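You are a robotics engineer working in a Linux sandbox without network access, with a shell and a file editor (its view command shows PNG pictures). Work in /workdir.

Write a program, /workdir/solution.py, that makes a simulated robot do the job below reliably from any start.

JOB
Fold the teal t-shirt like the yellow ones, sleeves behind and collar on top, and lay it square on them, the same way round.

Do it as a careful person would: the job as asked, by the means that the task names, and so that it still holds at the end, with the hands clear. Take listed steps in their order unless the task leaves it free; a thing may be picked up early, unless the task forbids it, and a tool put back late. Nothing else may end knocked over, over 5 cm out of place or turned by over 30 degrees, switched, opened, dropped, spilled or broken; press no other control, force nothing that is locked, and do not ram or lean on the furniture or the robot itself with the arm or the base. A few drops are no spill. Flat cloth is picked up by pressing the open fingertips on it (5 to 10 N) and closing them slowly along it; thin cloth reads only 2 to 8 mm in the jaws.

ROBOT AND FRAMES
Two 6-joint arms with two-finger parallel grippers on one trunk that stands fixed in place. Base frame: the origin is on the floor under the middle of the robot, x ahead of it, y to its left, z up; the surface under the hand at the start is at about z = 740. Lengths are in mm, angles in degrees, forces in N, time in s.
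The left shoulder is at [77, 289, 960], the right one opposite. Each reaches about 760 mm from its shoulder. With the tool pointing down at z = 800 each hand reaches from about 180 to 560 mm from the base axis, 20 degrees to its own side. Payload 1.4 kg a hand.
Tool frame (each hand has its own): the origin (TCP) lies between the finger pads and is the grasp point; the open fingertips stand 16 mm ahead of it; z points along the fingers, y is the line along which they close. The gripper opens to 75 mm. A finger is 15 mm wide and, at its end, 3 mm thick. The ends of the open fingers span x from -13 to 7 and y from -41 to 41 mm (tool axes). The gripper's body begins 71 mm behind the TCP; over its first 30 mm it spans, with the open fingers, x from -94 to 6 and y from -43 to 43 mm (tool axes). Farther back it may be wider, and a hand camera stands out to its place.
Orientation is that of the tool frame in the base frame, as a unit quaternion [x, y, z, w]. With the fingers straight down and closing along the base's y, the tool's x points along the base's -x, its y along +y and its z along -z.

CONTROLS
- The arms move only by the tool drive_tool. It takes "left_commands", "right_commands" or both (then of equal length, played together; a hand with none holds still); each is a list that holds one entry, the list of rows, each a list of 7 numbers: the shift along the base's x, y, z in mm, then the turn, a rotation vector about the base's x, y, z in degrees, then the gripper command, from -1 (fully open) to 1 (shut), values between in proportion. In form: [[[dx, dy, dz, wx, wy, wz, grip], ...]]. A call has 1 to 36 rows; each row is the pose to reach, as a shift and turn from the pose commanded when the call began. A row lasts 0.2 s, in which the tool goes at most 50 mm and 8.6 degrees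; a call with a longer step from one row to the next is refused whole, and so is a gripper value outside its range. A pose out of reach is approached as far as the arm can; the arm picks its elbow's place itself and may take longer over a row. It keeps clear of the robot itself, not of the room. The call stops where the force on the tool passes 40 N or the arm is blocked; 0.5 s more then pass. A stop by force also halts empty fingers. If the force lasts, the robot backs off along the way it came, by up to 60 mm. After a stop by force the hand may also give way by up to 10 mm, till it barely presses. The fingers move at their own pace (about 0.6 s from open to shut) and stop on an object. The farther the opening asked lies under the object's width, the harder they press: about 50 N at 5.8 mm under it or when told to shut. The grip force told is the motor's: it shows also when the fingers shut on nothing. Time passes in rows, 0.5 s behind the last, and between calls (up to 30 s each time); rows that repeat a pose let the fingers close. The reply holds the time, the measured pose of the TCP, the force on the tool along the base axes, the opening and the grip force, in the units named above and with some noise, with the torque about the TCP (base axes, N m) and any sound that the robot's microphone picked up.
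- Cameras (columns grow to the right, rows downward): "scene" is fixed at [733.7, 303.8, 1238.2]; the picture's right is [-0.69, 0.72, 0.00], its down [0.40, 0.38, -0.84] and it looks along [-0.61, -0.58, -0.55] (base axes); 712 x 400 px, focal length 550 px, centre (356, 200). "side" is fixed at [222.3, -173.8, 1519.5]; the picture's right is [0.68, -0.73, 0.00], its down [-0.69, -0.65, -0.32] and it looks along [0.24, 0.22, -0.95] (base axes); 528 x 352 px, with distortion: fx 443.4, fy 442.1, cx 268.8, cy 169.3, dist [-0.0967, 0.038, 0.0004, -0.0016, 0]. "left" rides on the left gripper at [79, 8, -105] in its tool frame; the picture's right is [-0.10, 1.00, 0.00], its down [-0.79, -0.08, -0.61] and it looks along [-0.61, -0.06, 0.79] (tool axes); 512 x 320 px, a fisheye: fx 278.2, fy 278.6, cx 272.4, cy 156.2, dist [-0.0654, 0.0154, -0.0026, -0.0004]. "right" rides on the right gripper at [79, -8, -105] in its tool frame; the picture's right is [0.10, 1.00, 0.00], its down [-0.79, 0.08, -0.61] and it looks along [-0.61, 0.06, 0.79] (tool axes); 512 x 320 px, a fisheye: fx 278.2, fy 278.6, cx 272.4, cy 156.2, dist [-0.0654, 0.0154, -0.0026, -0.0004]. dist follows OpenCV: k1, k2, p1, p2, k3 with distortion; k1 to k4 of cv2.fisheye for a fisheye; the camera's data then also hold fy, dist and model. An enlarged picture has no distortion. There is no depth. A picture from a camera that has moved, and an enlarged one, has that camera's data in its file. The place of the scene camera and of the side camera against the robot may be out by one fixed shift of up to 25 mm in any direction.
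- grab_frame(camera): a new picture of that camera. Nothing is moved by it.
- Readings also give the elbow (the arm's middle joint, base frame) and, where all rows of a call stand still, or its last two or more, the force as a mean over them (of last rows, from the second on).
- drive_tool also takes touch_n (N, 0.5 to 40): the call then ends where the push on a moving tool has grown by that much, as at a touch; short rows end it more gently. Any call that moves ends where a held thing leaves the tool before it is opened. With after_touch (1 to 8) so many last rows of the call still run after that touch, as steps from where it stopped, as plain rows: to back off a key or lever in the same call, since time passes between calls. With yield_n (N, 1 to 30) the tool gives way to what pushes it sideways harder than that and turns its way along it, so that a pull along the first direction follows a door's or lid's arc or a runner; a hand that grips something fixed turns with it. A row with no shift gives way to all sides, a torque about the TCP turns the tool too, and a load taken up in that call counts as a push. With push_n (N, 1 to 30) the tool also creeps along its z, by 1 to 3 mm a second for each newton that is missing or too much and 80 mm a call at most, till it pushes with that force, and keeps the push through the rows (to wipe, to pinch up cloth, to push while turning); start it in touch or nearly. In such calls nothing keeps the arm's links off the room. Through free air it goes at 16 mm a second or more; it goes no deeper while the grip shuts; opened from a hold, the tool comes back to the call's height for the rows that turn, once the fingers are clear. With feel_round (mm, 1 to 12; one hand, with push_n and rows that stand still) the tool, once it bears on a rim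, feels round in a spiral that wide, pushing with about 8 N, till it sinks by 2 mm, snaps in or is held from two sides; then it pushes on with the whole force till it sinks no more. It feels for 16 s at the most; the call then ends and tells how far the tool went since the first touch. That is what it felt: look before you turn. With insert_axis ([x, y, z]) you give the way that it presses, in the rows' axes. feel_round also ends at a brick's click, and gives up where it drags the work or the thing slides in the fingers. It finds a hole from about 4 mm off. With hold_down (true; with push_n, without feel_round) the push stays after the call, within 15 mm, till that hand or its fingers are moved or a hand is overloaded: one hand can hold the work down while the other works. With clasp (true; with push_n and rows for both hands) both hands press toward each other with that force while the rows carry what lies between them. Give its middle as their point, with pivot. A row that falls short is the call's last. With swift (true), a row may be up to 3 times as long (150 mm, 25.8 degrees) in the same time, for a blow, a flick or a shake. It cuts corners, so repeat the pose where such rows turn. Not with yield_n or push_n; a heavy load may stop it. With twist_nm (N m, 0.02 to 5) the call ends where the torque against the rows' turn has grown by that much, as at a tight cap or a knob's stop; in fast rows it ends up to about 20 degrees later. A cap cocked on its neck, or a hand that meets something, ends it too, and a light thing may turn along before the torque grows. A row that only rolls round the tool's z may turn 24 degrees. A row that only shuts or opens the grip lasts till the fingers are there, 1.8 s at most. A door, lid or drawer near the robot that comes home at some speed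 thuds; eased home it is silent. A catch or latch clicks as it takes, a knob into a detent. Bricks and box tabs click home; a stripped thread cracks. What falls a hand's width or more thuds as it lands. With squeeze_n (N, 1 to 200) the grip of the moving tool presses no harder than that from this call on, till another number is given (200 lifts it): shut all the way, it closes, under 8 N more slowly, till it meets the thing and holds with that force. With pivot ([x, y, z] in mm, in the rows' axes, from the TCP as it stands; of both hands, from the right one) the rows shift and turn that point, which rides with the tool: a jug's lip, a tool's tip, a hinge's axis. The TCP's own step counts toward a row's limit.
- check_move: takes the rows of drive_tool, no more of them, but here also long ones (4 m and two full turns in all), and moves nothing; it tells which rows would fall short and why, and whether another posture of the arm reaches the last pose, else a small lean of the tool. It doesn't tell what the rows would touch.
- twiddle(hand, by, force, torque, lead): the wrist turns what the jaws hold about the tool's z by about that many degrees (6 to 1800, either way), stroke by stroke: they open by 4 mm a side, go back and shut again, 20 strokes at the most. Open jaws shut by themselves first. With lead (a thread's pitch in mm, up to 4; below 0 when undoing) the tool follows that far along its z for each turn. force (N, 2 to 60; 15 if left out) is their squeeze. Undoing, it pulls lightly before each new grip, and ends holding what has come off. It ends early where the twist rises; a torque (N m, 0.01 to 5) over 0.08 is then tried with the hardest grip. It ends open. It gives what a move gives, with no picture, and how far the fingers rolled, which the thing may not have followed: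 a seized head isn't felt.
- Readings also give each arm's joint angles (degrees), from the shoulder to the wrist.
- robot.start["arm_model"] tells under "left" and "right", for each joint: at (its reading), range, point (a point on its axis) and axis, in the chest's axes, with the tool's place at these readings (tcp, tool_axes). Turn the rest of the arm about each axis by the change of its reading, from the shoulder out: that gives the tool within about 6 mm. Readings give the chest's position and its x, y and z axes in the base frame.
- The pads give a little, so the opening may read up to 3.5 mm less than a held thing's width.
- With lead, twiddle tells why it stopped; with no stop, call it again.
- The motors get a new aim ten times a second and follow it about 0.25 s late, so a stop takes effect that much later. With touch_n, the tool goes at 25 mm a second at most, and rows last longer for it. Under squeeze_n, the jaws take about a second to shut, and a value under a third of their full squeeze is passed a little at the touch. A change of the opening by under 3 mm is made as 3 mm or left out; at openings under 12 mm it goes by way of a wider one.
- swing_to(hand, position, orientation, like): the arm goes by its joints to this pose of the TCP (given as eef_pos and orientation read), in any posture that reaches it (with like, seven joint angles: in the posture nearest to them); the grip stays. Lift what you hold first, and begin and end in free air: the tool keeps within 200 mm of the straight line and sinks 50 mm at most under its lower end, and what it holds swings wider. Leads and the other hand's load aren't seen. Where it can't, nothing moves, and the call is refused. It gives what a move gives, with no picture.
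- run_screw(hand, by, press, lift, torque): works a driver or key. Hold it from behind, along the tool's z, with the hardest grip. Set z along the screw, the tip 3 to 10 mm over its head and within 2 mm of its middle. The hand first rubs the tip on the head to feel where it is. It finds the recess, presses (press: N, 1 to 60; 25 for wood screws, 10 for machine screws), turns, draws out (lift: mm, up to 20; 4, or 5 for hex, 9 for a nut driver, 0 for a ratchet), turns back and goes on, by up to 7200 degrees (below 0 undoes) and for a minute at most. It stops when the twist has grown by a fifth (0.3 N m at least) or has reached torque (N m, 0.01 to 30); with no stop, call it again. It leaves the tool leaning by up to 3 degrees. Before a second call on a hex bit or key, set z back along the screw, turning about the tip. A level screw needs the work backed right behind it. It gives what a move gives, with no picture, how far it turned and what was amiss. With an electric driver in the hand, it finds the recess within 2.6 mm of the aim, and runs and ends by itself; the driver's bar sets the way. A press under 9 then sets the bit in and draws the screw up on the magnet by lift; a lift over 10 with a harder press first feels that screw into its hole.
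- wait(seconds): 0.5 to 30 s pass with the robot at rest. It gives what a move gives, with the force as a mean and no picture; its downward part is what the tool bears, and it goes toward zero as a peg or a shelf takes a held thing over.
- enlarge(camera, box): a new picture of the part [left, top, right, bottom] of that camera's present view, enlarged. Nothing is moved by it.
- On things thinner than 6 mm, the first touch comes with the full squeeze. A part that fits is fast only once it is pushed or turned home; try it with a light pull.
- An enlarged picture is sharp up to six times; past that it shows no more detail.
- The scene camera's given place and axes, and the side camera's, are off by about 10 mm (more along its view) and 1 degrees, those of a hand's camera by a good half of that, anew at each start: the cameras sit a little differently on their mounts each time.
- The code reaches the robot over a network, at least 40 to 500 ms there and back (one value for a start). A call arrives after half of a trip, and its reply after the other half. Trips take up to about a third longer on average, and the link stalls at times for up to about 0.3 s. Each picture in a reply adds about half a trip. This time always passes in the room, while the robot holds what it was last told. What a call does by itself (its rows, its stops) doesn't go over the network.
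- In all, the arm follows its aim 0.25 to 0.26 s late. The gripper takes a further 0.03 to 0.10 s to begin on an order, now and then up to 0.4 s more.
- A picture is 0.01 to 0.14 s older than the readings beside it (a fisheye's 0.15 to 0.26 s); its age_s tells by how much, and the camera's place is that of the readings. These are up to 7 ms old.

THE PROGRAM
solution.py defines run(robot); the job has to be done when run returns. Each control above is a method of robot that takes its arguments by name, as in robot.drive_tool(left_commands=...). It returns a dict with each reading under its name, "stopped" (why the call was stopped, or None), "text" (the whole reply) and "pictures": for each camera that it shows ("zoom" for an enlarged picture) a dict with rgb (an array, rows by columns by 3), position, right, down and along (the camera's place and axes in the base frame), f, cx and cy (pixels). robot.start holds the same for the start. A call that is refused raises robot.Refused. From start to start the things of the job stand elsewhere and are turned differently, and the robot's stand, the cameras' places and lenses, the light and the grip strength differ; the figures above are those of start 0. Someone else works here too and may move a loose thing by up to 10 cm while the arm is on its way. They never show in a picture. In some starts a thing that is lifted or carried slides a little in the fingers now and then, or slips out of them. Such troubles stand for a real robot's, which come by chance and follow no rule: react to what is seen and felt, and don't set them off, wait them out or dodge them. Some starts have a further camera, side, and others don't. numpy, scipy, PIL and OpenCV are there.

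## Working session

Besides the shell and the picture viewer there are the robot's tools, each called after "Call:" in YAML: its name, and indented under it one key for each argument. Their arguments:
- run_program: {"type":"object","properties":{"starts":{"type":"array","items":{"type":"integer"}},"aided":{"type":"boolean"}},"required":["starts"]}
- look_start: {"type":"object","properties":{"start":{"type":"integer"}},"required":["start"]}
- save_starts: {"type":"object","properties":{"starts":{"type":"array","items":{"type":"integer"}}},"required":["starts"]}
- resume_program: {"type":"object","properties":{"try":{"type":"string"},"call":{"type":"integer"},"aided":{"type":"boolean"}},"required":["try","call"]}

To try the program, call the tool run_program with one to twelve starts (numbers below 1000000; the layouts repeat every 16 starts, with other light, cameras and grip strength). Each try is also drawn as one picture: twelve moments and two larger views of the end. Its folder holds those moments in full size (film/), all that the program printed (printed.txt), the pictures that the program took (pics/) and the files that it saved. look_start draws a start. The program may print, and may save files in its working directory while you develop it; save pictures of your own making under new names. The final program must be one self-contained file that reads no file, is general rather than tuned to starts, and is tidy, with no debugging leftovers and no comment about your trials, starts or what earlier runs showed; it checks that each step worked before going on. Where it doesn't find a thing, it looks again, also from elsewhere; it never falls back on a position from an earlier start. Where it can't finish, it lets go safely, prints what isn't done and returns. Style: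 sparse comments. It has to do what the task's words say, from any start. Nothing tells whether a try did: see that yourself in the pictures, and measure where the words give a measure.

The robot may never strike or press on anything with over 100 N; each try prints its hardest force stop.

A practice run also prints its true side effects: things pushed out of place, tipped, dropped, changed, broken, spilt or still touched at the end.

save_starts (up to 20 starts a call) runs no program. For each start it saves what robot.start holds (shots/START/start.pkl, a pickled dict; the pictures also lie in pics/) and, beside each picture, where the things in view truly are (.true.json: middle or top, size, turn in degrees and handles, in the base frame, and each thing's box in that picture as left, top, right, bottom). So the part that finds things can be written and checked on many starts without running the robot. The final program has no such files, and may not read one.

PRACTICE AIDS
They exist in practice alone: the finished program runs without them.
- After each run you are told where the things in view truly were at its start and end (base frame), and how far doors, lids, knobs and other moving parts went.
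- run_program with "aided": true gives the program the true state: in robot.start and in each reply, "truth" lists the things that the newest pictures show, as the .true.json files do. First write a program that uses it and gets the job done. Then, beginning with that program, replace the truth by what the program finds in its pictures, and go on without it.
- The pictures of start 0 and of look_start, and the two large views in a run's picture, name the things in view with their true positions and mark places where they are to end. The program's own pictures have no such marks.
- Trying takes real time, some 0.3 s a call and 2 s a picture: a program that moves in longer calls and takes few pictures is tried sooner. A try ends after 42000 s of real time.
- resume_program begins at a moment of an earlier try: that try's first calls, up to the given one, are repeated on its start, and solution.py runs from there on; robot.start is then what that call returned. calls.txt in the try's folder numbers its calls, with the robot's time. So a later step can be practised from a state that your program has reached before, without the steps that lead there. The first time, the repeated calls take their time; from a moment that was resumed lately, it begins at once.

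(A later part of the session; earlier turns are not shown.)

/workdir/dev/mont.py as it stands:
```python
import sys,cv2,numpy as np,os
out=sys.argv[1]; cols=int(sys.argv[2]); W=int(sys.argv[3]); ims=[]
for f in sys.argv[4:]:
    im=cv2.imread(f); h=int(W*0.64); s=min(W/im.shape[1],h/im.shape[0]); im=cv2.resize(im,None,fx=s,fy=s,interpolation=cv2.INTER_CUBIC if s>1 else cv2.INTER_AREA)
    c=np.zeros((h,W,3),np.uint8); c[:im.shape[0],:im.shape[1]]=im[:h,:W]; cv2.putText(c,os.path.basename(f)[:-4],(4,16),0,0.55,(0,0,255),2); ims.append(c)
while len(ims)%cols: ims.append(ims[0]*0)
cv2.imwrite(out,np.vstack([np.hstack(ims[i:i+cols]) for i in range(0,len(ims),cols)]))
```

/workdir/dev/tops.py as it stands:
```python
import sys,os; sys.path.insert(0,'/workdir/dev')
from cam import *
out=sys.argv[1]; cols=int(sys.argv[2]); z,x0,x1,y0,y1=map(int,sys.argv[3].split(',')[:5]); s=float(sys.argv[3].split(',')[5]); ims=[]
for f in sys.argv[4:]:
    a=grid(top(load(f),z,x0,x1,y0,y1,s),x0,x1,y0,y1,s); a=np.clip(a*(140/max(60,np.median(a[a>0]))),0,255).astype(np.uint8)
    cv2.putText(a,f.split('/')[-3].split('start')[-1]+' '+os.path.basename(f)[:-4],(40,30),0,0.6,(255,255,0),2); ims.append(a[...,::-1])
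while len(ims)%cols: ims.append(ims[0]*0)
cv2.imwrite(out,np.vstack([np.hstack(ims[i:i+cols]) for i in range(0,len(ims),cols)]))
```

```bash
cd /workdir; for s in 1 17 33 49 65 81 97 113 129 145 161 177; do grep real= runs/007_start$s/log.txt | tail -1; done; ls runs/007_start81/pics/*.png | xargs -n1 basename | tr '\n' ' '; echo; ls runs/007_start17/pics/*.png | xargs -n1 basename | tr '\n' ' '; grep -A2 -E "pinch" runs/007_start{129,161,177}/log.txt | cut -c1-150 | tail -42
```

```text
[62] go t=120.2 real=2354  
[62] go t=88.4 real=2193  
[62] go t=98.0 real=2266  
[62] go t=103.4 real=2275  
[62] go t=101.9 real=2096  
[62] go t=100.2 real=2399  
[36] go t=71.5 real=2062  
[36] go t=80.3 real=2092  
[57] go t=129.0 real=2602  
[57] go t=103.9 real=2573  
[29] go t=84.8 real=2251  
[36] up t=70.4 real=1335  
000_left.png 000_right.png 000_scene.png 000_side.png 004_left.png 011_left.png 019_scene.png 020_side.png 021_left.png 022_right.png 029_scene.png 030_left.png 032_scene.png 033_left.png 035_scene.png 036_left.png 037_right.png 042_scene.png 043_side.png 044_left.png 045_right.png 050_scene.png 051_side.png 052_left.png 053_right.png 058_right.png 059_left.png 062_scene.png 063_left.png 064_right.png 066_scene.png 067_left.png 069_scene.png 070_left.png 071_right.png 074_scene.png 075_side.png 076_left.png 077_right.png 
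000_left.png 000_right.png 000_scene.png 000_side.png 004_left.png 011_left.png 019_scene.png 020_side.png 021_left.png 022_right.png 029_scene.png 030_left.png 032_scene.png 033_left.png 035_scene.png 036_left.png 037_right.png 042_scene.png 043_side.png 044_left.png 045_right.png 050_scene.png 051_side.png 052_left.png 053_right.png 058_right.png 059_left.png 062_scene.png 063_left.png 064_right.png 066_scene.png 067_left.png 069_scene.png 070_left.png 071_right.png 074_scene.png 075_side.png 076_left.png 077_right.png runs/007_start129/log.txt:[5] pinch t=17.6 real=407  
runs/007_start129/log.txt-     l tip=[392.0, 186.0, 743.0] err=[8.0, -1.0, 13.0] [0.0, -2.0, 0.0] F=[-0.3, 0.7, 6.9] w=3.6 
runs/007_start129/log.txt-     r tip=[394.0, -184.0, 742.0] err=[7.0, 2.0, 12.0] [1.0, -1.0, -1.0] F=[-1.8, -0.4, 6.3] w=3.6
--
runs/007_start129/log.txt:[10] pinch t=29.9 real=750  
runs/007_start129/log.txt-     l tip=[445.0, 193.0, 743.0] err=[21.0, -1.0, 12.0] [-0.0, -3.0, -0.0] F=[5.7, -1.0, 5.2] w=4.0 
runs/007_start129/log.txt-     r tip=[456.0, -175.0, 743.0] err=[21.0, 3.0, 12.0] [0.0, -4.0, 0.0] F=[6.3, 2.4, 4.0] w=3.2
--
runs/007_start129/log.txt:[22] pinch t=68.1 real=1855  
runs/007_start129/log.txt-     l tip=[440.0, 49.0, 749.0] err=[13.0, -4.0, 16.0] [-1.0, -3.0, 0.0] F=[-0.7, 1.6, 5.5] w=9.0 
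runs/007_start129/log.txt-     r tip=[502.0, -45.0, 747.0] err=[5.0, 4.0, 14.0] [0.0, -1.0, -0.0] F=[-1.8, 0.0, 3.7] w=6.5
--
runs/007_start129/log.txt:[42] pinch t=112.1 real=2539  
runs/007_start129/log.txt-     l tip=[335.0, 123.0, 880.0] err=[5.0, 3.0, 20.0] [2.0, -2.0, 1.0] F=[3.6, -2.5, -0.2] w=29.5 
runs/007_start129/log.txt-     r tip=[414.0, -131.0, 760.0] err=[7.0, 0.0, 26.0] [-2.0, -3.0, 1.0] F=[0.6, -1.0, 3.0] w=0.4
--
runs/007_start161/log.txt:[5] pinch t=18.8 real=441  
runs/007_start161/log.txt-     l tip=[395.0, 187.0, 742.0] err=[7.0, -1.0, 12.0] [0.0, -2.0, 0.0] F=[-0.3, 0.1, 6.7] w=3.3 
runs/007_start161/log.txt-     r tip=[389.0, -183.0, 742.0] err=[6.0, 1.0, 12.0] [0.0, -1.0, -1.0] F=[0.5, 0.9, 7.0] w=3.3
--
runs/007_start161/log.txt:[10] pinch t=31.0 real=810  
runs/007_start161/log.txt-     l tip=[436.0, 192.0, 743.0] err=[21.0, -2.0, 12.0] [-0.0, -4.0, -0.0] F=[5.6, -1.1, 4.7] w=4.4 
runs/007_start161/log.txt-     r tip=[444.0, -175.0, 743.0] err=[21.0, 3.0, 12.0] [1.0, -4.0, -0.0] F=[5.6, 1.2, 4.7] w=3.3
--
runs/007_start161/log.txt:[22] pinch t=66.8 real=1831  
runs/007_start161/log.txt-     l tip=[506.0, 155.0, 749.0] err=[14.0, -7.0, 16.0] [-2.0, -3.0, 0.0] F=[-2.8, 2.1, 4.1] w=4.8 
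runs/007_start161/log.txt-     r tip=[591.0, 74.0, 752.0] err=[6.0, 7.0, 19.0] [2.0, -2.0, -0.0] F=[0.5, 0.7, 2.5] w=4.1
--
runs/007_start177/log.txt:[5] pinch t=18.1 real=428  
runs/007_start177/log.txt-     l tip=[393.0, 184.0, 743.0] err=[9.0, -1.0, 13.0] [-0.0, -1.0, 0.0] F=[0.6, -0.7, 7.6] w=4.1 
runs/007_start177/log.txt-     r tip=[393.0, -186.0, 742.0] err=[5.0, 2.0, 12.0] [1.0, -1.0, -1.0] F=[-2.6, -1.4, 6.5] w=3.2
--
runs/007_start177/log.txt:[10] pinch t=29.9 real=780  
runs/007_start177/log.txt-     l tip=[443.0, 191.0, 743.0] err=[22.0, -4.0, 12.0] [-1.0, -4.0, -0.0] F=[5.6, -2.1, 5.3] w=3.5 
runs/007_start177/log.txt-     r tip=[457.0, -174.0, 743.0] err=[22.0, 3.0, 12.0] [1.0, -4.0, -0.0] F=[5.8, 2.4, 5.1] w=4.1
--
runs/007_start177/log.txt:[22] pinch t=52.8 real=1270  
runs/007_start177/log.txt-     l tip=[376.0, 27.0, 798.0] err=[121.0, 106.0, 65.0] [0.0, 0.0, -42.0] F=[4.9, -3.7, -0.5] w=0.0 
runs/007_start177/log.txt-     r tip=[357.0, -139.0, 799.0] err=[8.0, 33.0, 66.0] [-1.0, 1.0, -2.0] F=[4.9, 4.1, -0.3] w=0.0
```

View /workdir/runs/007_start81/film.png

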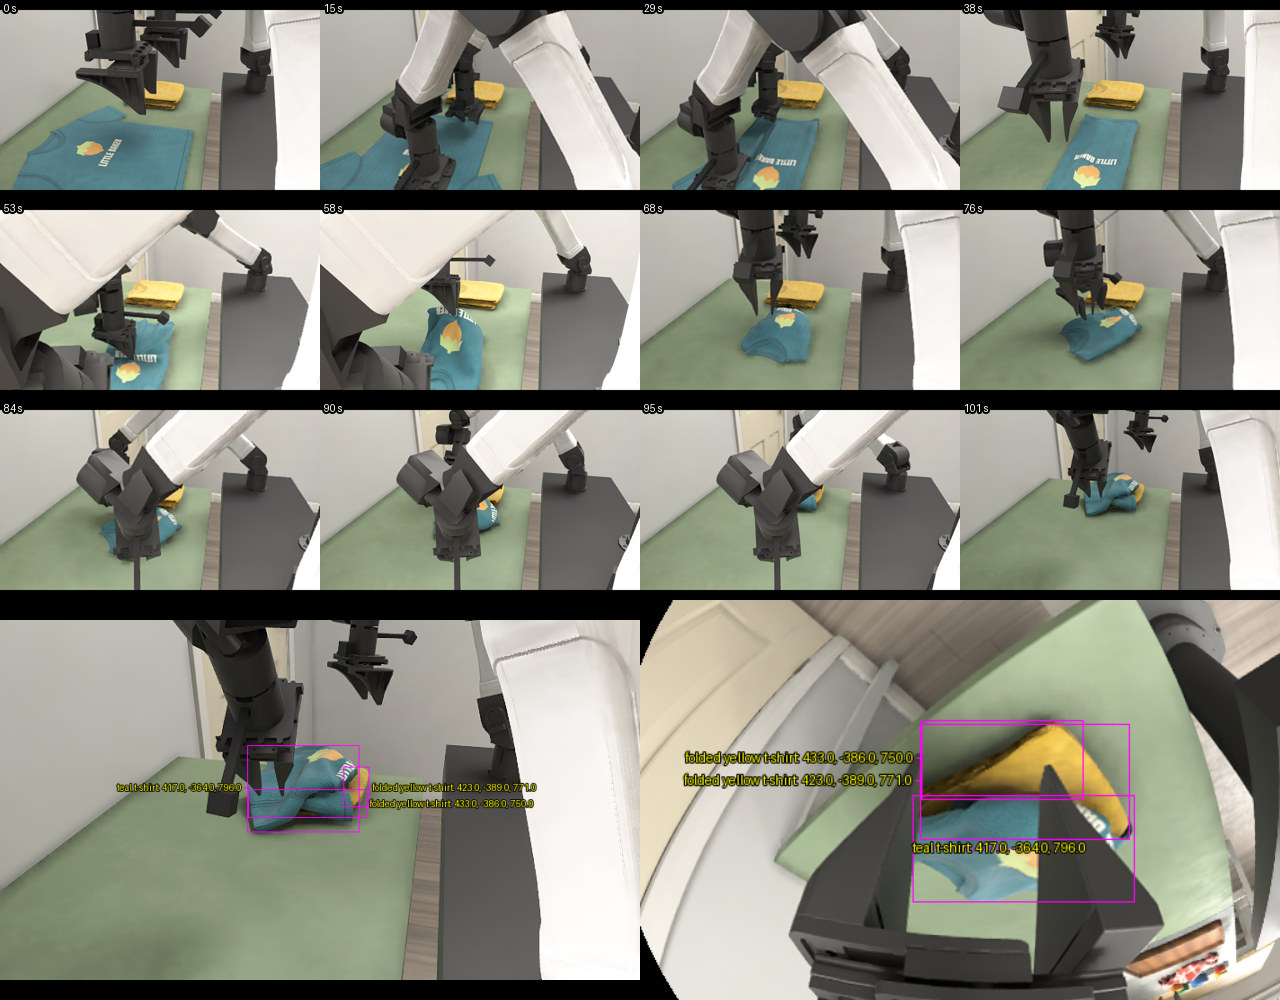

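```bash
cd /workdir; f=""; for s in 1 17 33 49 65 81; do f="$f $(ls runs/007_start$s/pics/*_left.png | sed -n '6,8p' | tr '\n' ' ') $(ls runs/007_start$s/pics/*_left.png | sed -n '9p')"; done; ls runs/007_start81/pics/*_left.png | sed -n '5,8p'; f=""; for s in 17 33 81 49; do f="$f $(ls runs/007_start$s/pics/*_left.png | sed -n '5,8p' | tr '\n' ' ')"; done; python3 dev/mont.py /tmp/m1.png 4 450 $f
```

```text
runs/007_start81/pics/030_left.png
runs/007_start81/pics/033_left.png
runs/007_start81/pics/036_left.png
runs/007_start81/pics/044_left.png
```

View /tmp/m1.png

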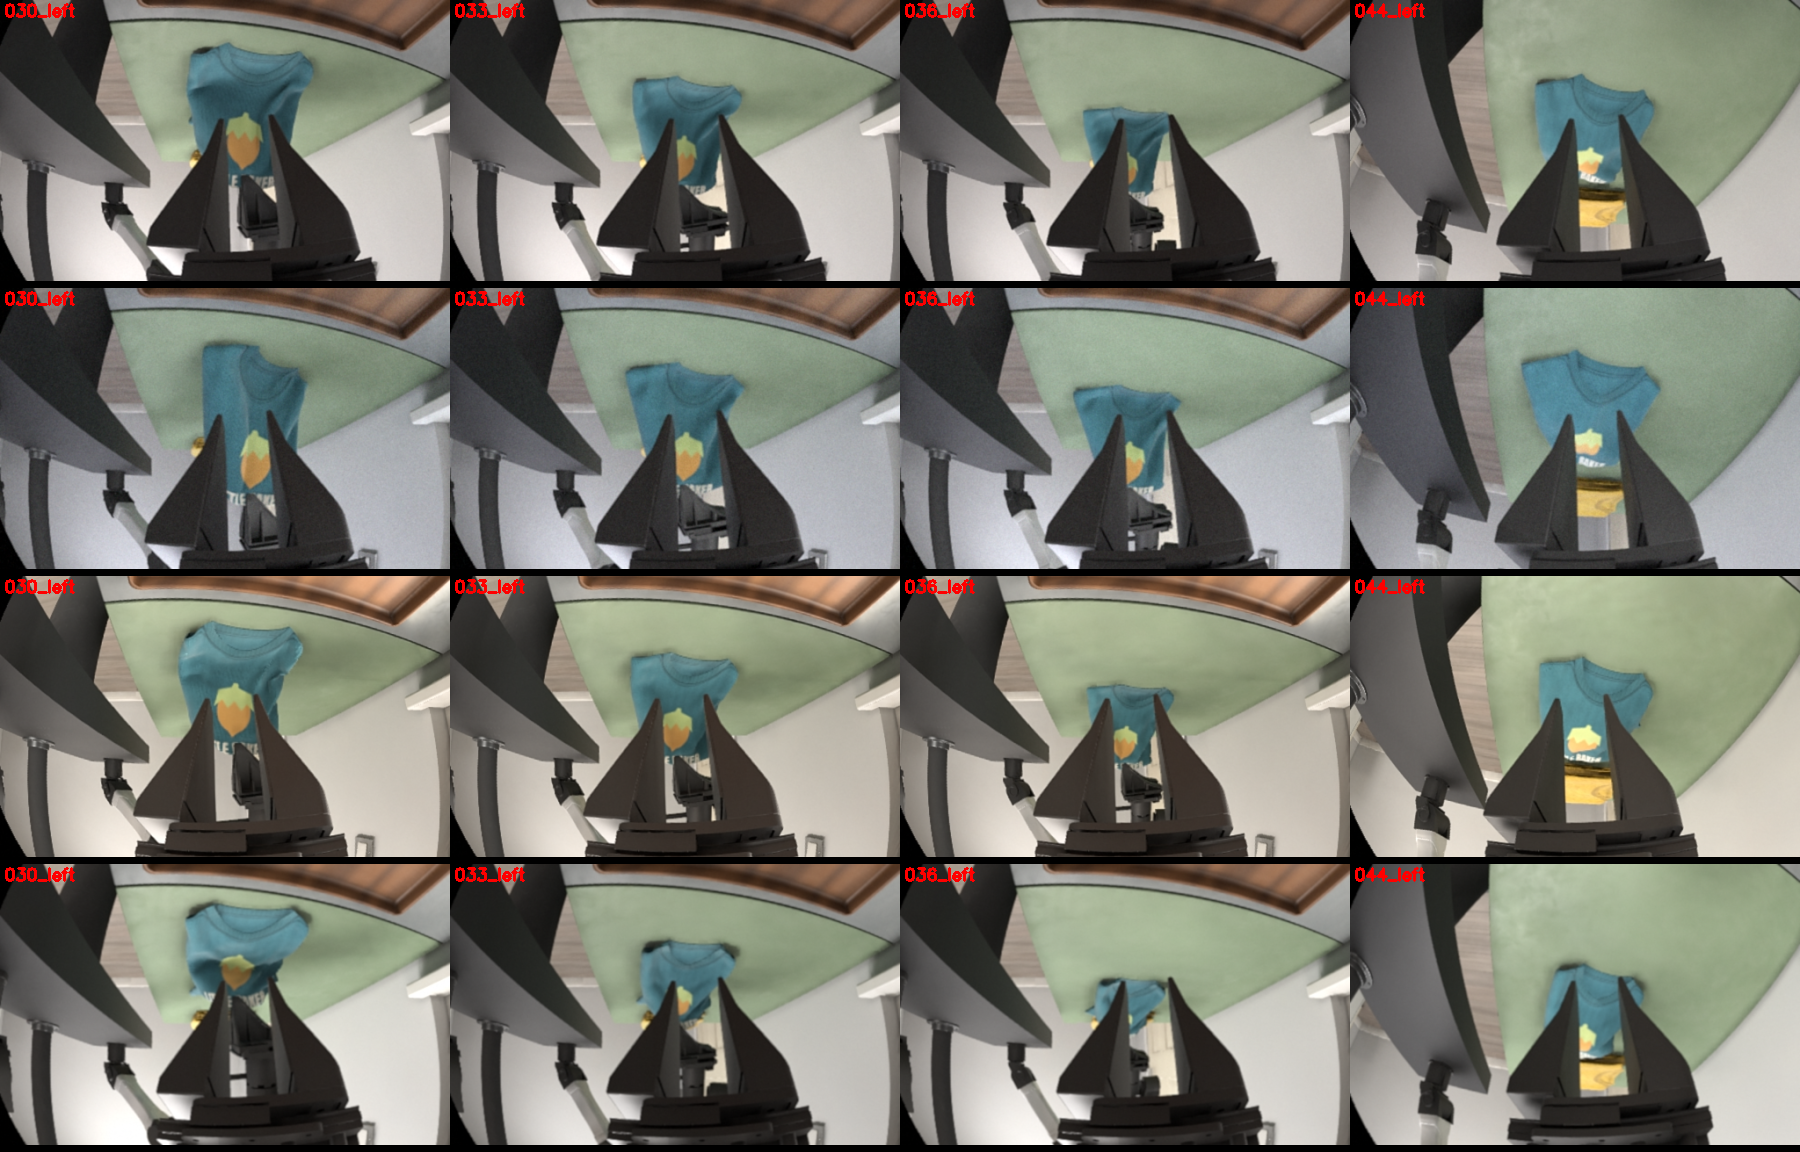

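```bash
cd /workdir; for s in 129 145 161; do ls runs/007_start$s/pics/*.png | xargs -n1 basename | tr '\n' ' '; echo; done; python3 dev/mont.py /tmp/m1.png 4 450 $(ls runs/007_start129/pics/*.png | sed -n '12,17p') $(ls runs/007_start145/pics/*.png | sed -n '12,17p') $(ls runs/007_start161/pics/*.png | sed -n '11,18p')
```

```text
000_left.png 000_right.png 000_scene.png 000_side.png 004_left.png 011_left.png 019_scene.png 020_side.png 021_left.png 022_right.png 026_left.png 034_scene.png 035_left.png 040_scene.png 041_side.png 042_left.png 043_right.png 048_scene.png 049_side.png 050_left.png 051_right.png 057_right.png 058_left.png 060_scene.png 061_left.png 062_right.png 064_scene.png 065_left.png 067_scene.png 068_left.png 069_right.png 072_scene.png 073_side.png 074_left.png 075_right.png 
000_left.png 000_right.png 000_scene.png 000_side.png 004_left.png 012_left.png 019_scene.png 020_side.png 021_left.png 022_right.png 026_left.png 032_scene.png 033_left.png 038_scene.png 039_side.png 040_left.png 041_right.png 046_scene.png 047_side.png 048_left.png 049_right.png 054_right.png 055_left.png 058_scene.png 059_left.png 060_right.png 062_scene.png 063_left.png 065_scene.png 066_left.png 067_right.png 070_scene.png 071_side.png 072_left.png 073_right.png 
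000_left.png 000_right.png 000_scene.png 000_side.png 004_left.png 011_left.png 019_scene.png 020_side.png 021_left.png 022_right.png 026_left.png 033_scene.png 034_side.png 035_left.png 041_scene.png 042_side.png 043_left.png 044_right.png 
```

View /tmp/m1.png

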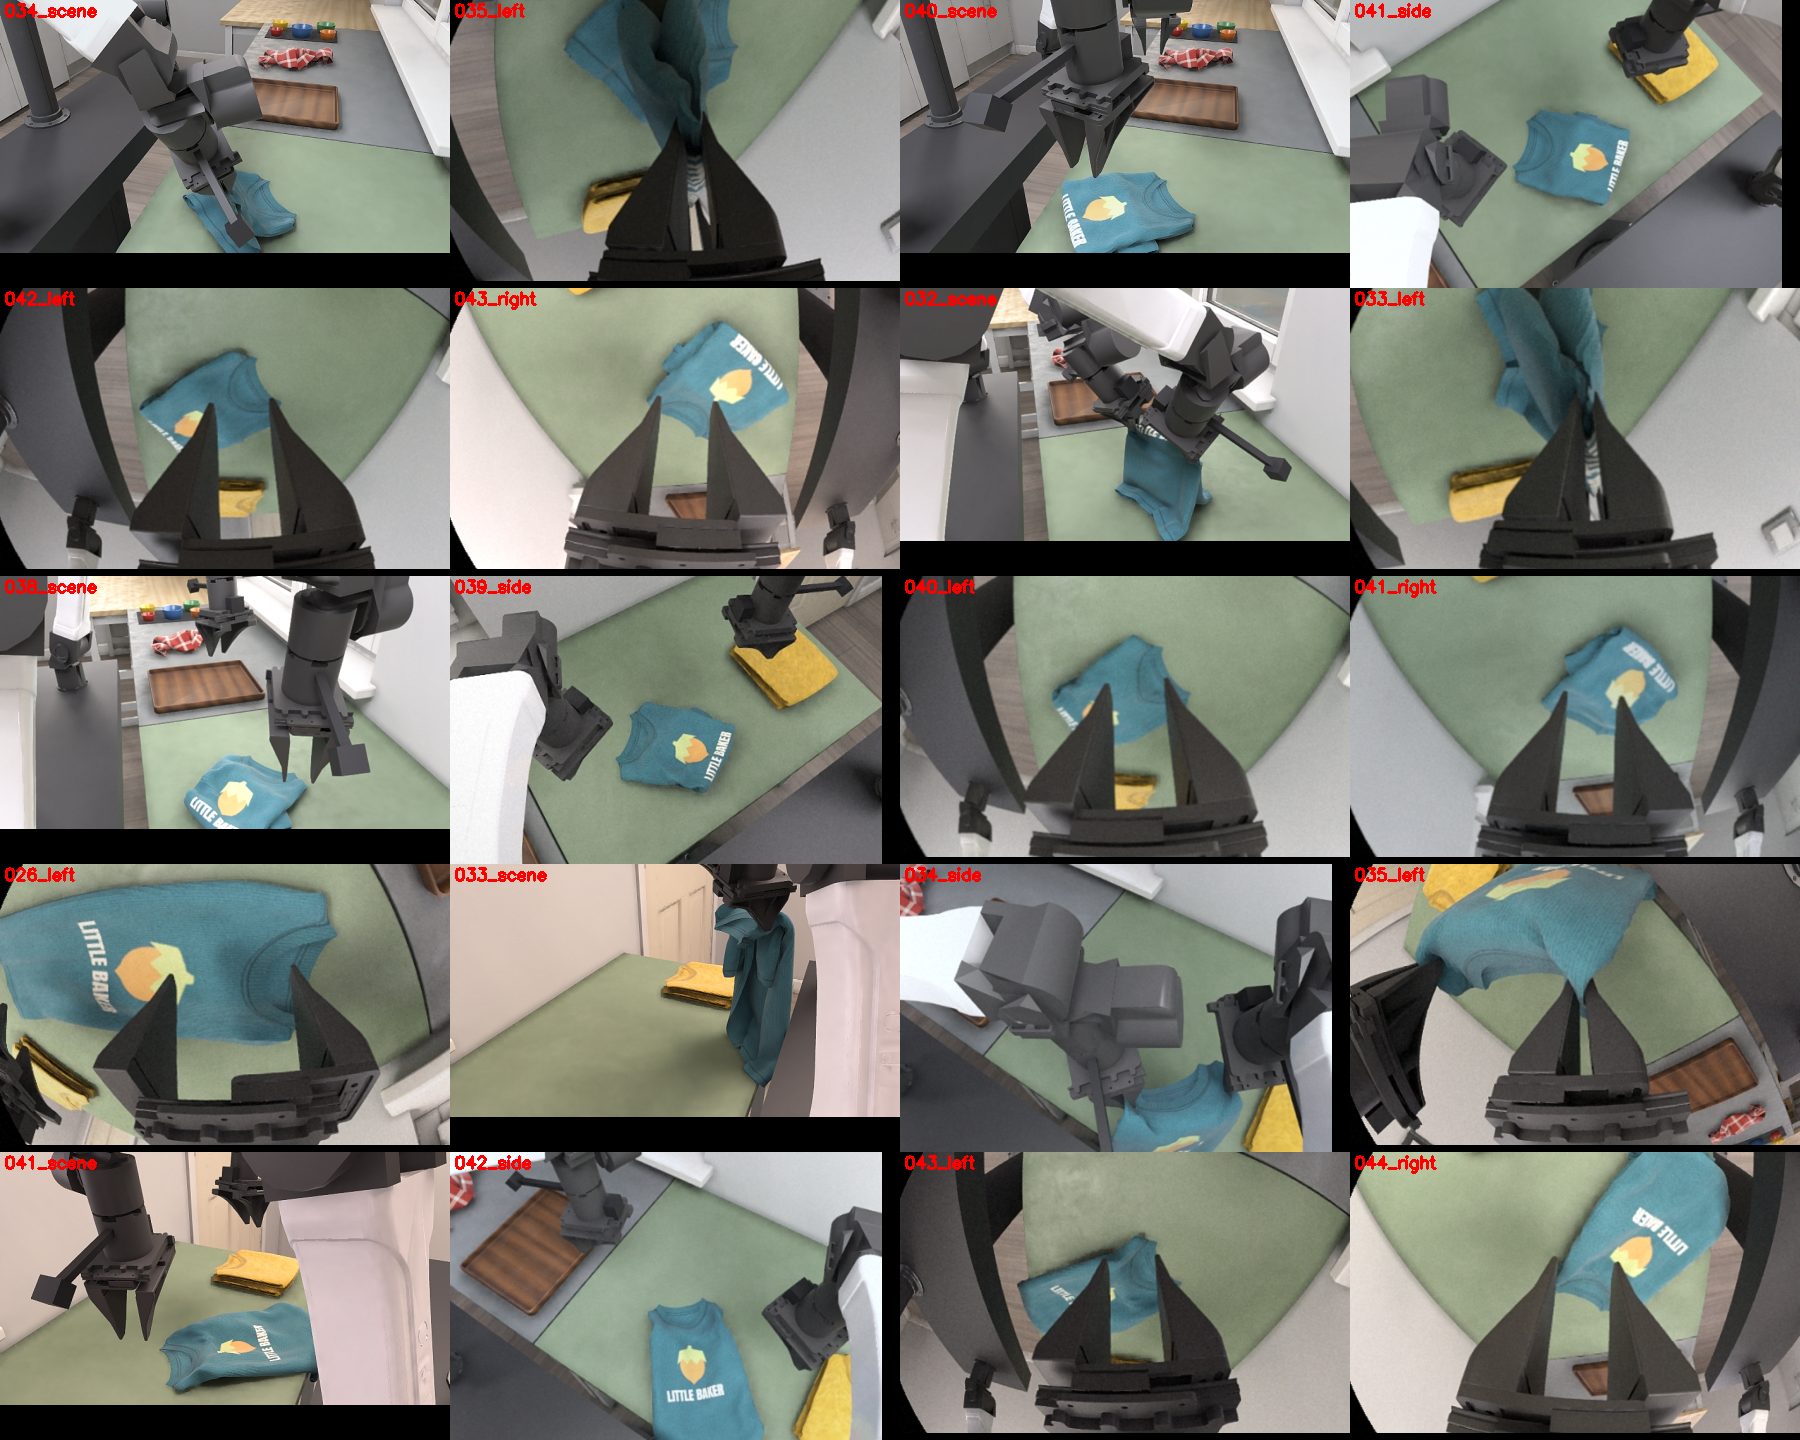

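```bash
cd /workdir; python3 dev/tops.py /tmp/m1.png 3 760,180,620,-520,130,0.9 runs/007_start129/pics/041_side.png runs/007_start145/pics/039_side.png runs/006_start81/pics/047_side.png runs/007_start129/pics/043_right.png runs/007_start145/pics/041_right.png runs/007_start81/pics/043_side.png; grep -A2 -E "roll|lay|release" runs/007_start145/log.txt | cut -c1-130 | tail -22 | head -14
```

```text
[7] release t=28.5 real=876  
     l tip=[281.0, 193.0, 845.0] err=[6.0, -3.0, -2.0] [-2.0, -1.0, -1.0] F=[0.9, 2.4, -1.4] w=25.3 
     r tip=[281.0, -174.0, 842.0] err=[6.0, 8.0, -4.0] [2.0, -1.0, 0.0] F=[1.5, -2.6, -1.8] w=25.2
--
[12] release t=40.5 real=1271  
     l tip=[453.0, 191.0, 839.0] err=[3.0, -4.0, -13.0] [-0.0, -0.0, 0.0] F=[-0.9, 0.4, -2.1] w=25.5 
     r tip=[467.0, -178.0, 841.0] err=[5.0, 5.0, -11.0] [-0.0, -1.0, -0.0] F=[0.1, 0.2, -2.2] w=24.7
--
[23] roll t=63.7 real=1855  
     l tip=[384.0, 11.0, 901.0] err=[4.0, -9.0, -9.0] [-1.0, 1.0, -2.0] F=[3.4, -5.0, 0.2] w=6.1 
     r tip=[448.0, -89.0, 899.0] err=[-6.0, -2.0, -11.0] [-2.0, 3.0, -1.0] F=[4.6, 3.8, -0.6] w=6.3
--
[26] lay t=66.8 real=1962  
     l tip=[301.0, -41.0, 769.0] err=[6.0, -2.0, 11.0] [0.0, -2.0, -0.0] F=[0.5, -0.4, 2.5] w=6.1 
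```

View /tmp/m1.png

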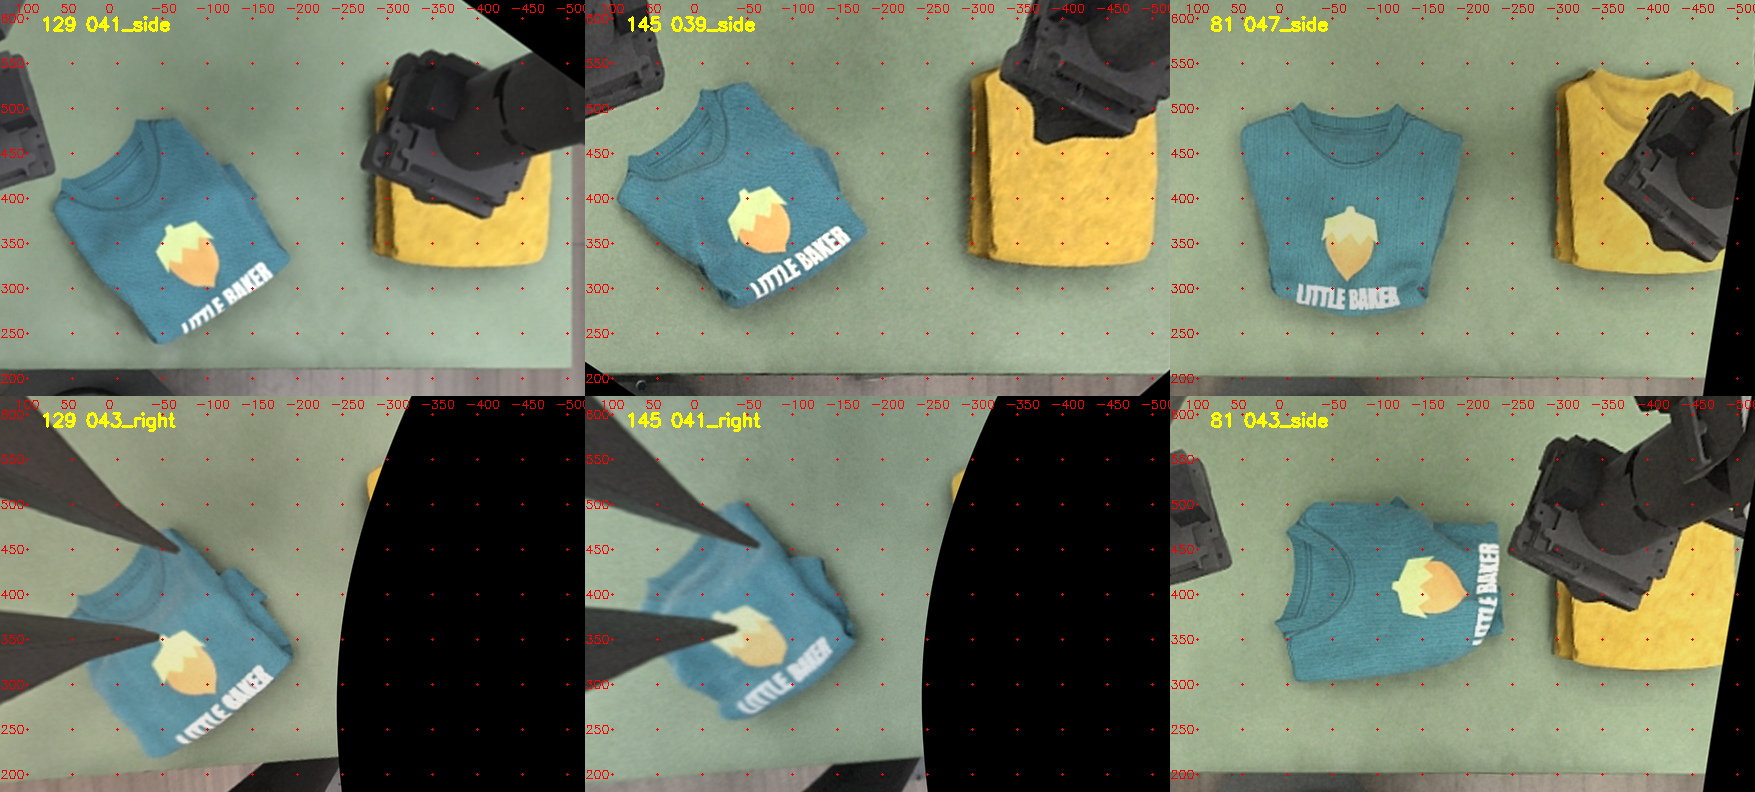

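```bash
cd /workdir; for s in 17 33 81 145; do grep -A2 -E "pinch" runs/007_start$s/log.txt | tail -1 | cut -c1-130; done; f=""; for s in 33 81 145; do f="$f $(ls runs/007_start$s/pics/*_left.png | tail -5 | tr '\n' ' ') $(ls runs/007_start$s/pics/*_right.png | tail -4 | head -3| tr '\n' ' ')"; done; python3 dev/mont.py /tmp/m1.png 4 450 $f
```

```text
     r tip=[456.0, -183.0, 749.0] err=[4.0, 5.0, 15.0] [2.0, -1.0, 0.0] F=[-0.1, -0.2, 7.1] w=6.0
     r tip=[434.0, -198.0, 748.0] err=[5.0, 1.0, 8.0] [0.0, -1.0, 0.0] F=[2.1, 0.0, 2.8] w=4.1
     r tip=[464.0, -181.0, 750.0] err=[3.0, 0.0, 11.0] [1.0, -1.0, -0.0] F=[3.6, -1.1, 3.7] w=4.3
     r tip=[440.0, -168.0, 748.0] err=[8.0, 7.0, 15.0] [2.0, -2.0, 0.0] F=[-2.7, -0.5, 7.7] w=3.6
```

View /tmp/m1.png

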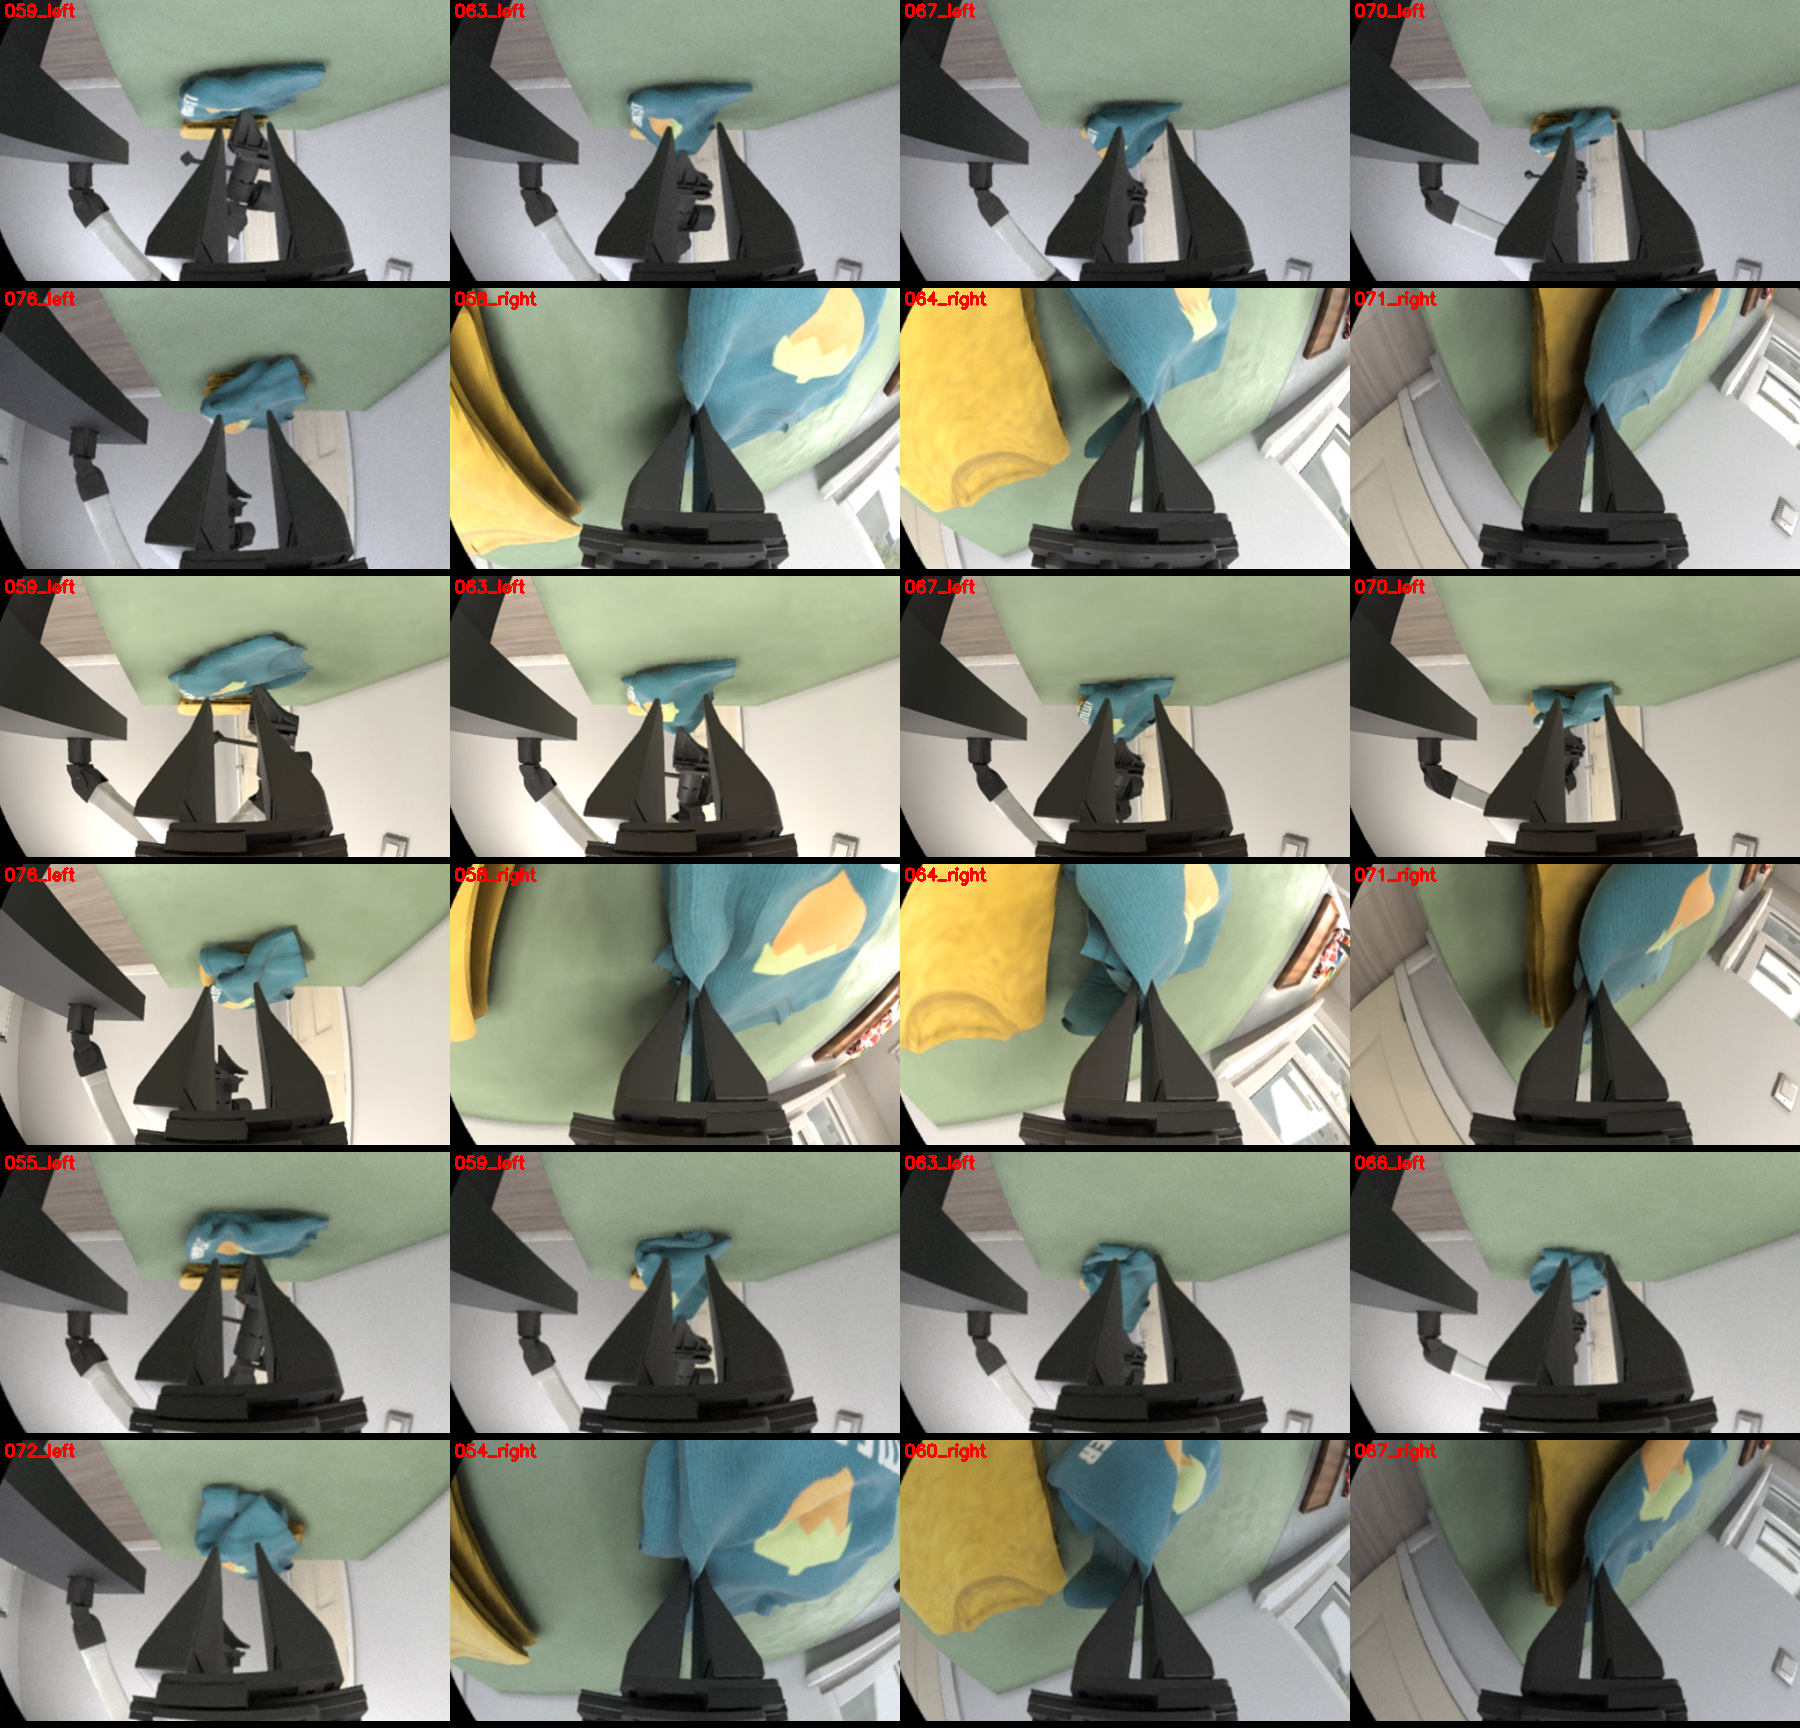

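```bash
cd /workdir; python3 dev/tops.py /tmp/m1.png 3 750,250,520,-240,280,1.15 runs/006_start81/pics/027_side.png runs/007_start{81,1,17,33,49,65,97,113,129,145,161}/pics/020_side.png
```

```text
Traceback (most recent call last):
  File "/workdir/dev/tops.py", line 5, in <module>
    a=grid(top(load(f),z,x0,x1,y0,y1,s),x0,x1,y0,y1,s); a=np.clip(a*(140/max(60,np.median(a[a>0]))),0,255).astype(np.uint8)
               ~~~~^^^
  File "/workdir/dev/cam.py", line 3, in load
    p=json.load(open(path[:-4]+'.json')); p={k:(np.array(v) if isinstance(v,list) else v) for k,v in p.items()}
                ~~~~^^^^^^^^^^^^^^^^^^^
FileNotFoundError: [Errno 2] No such file or directory: 'runs/007_start1/pics/020_side.json'
```

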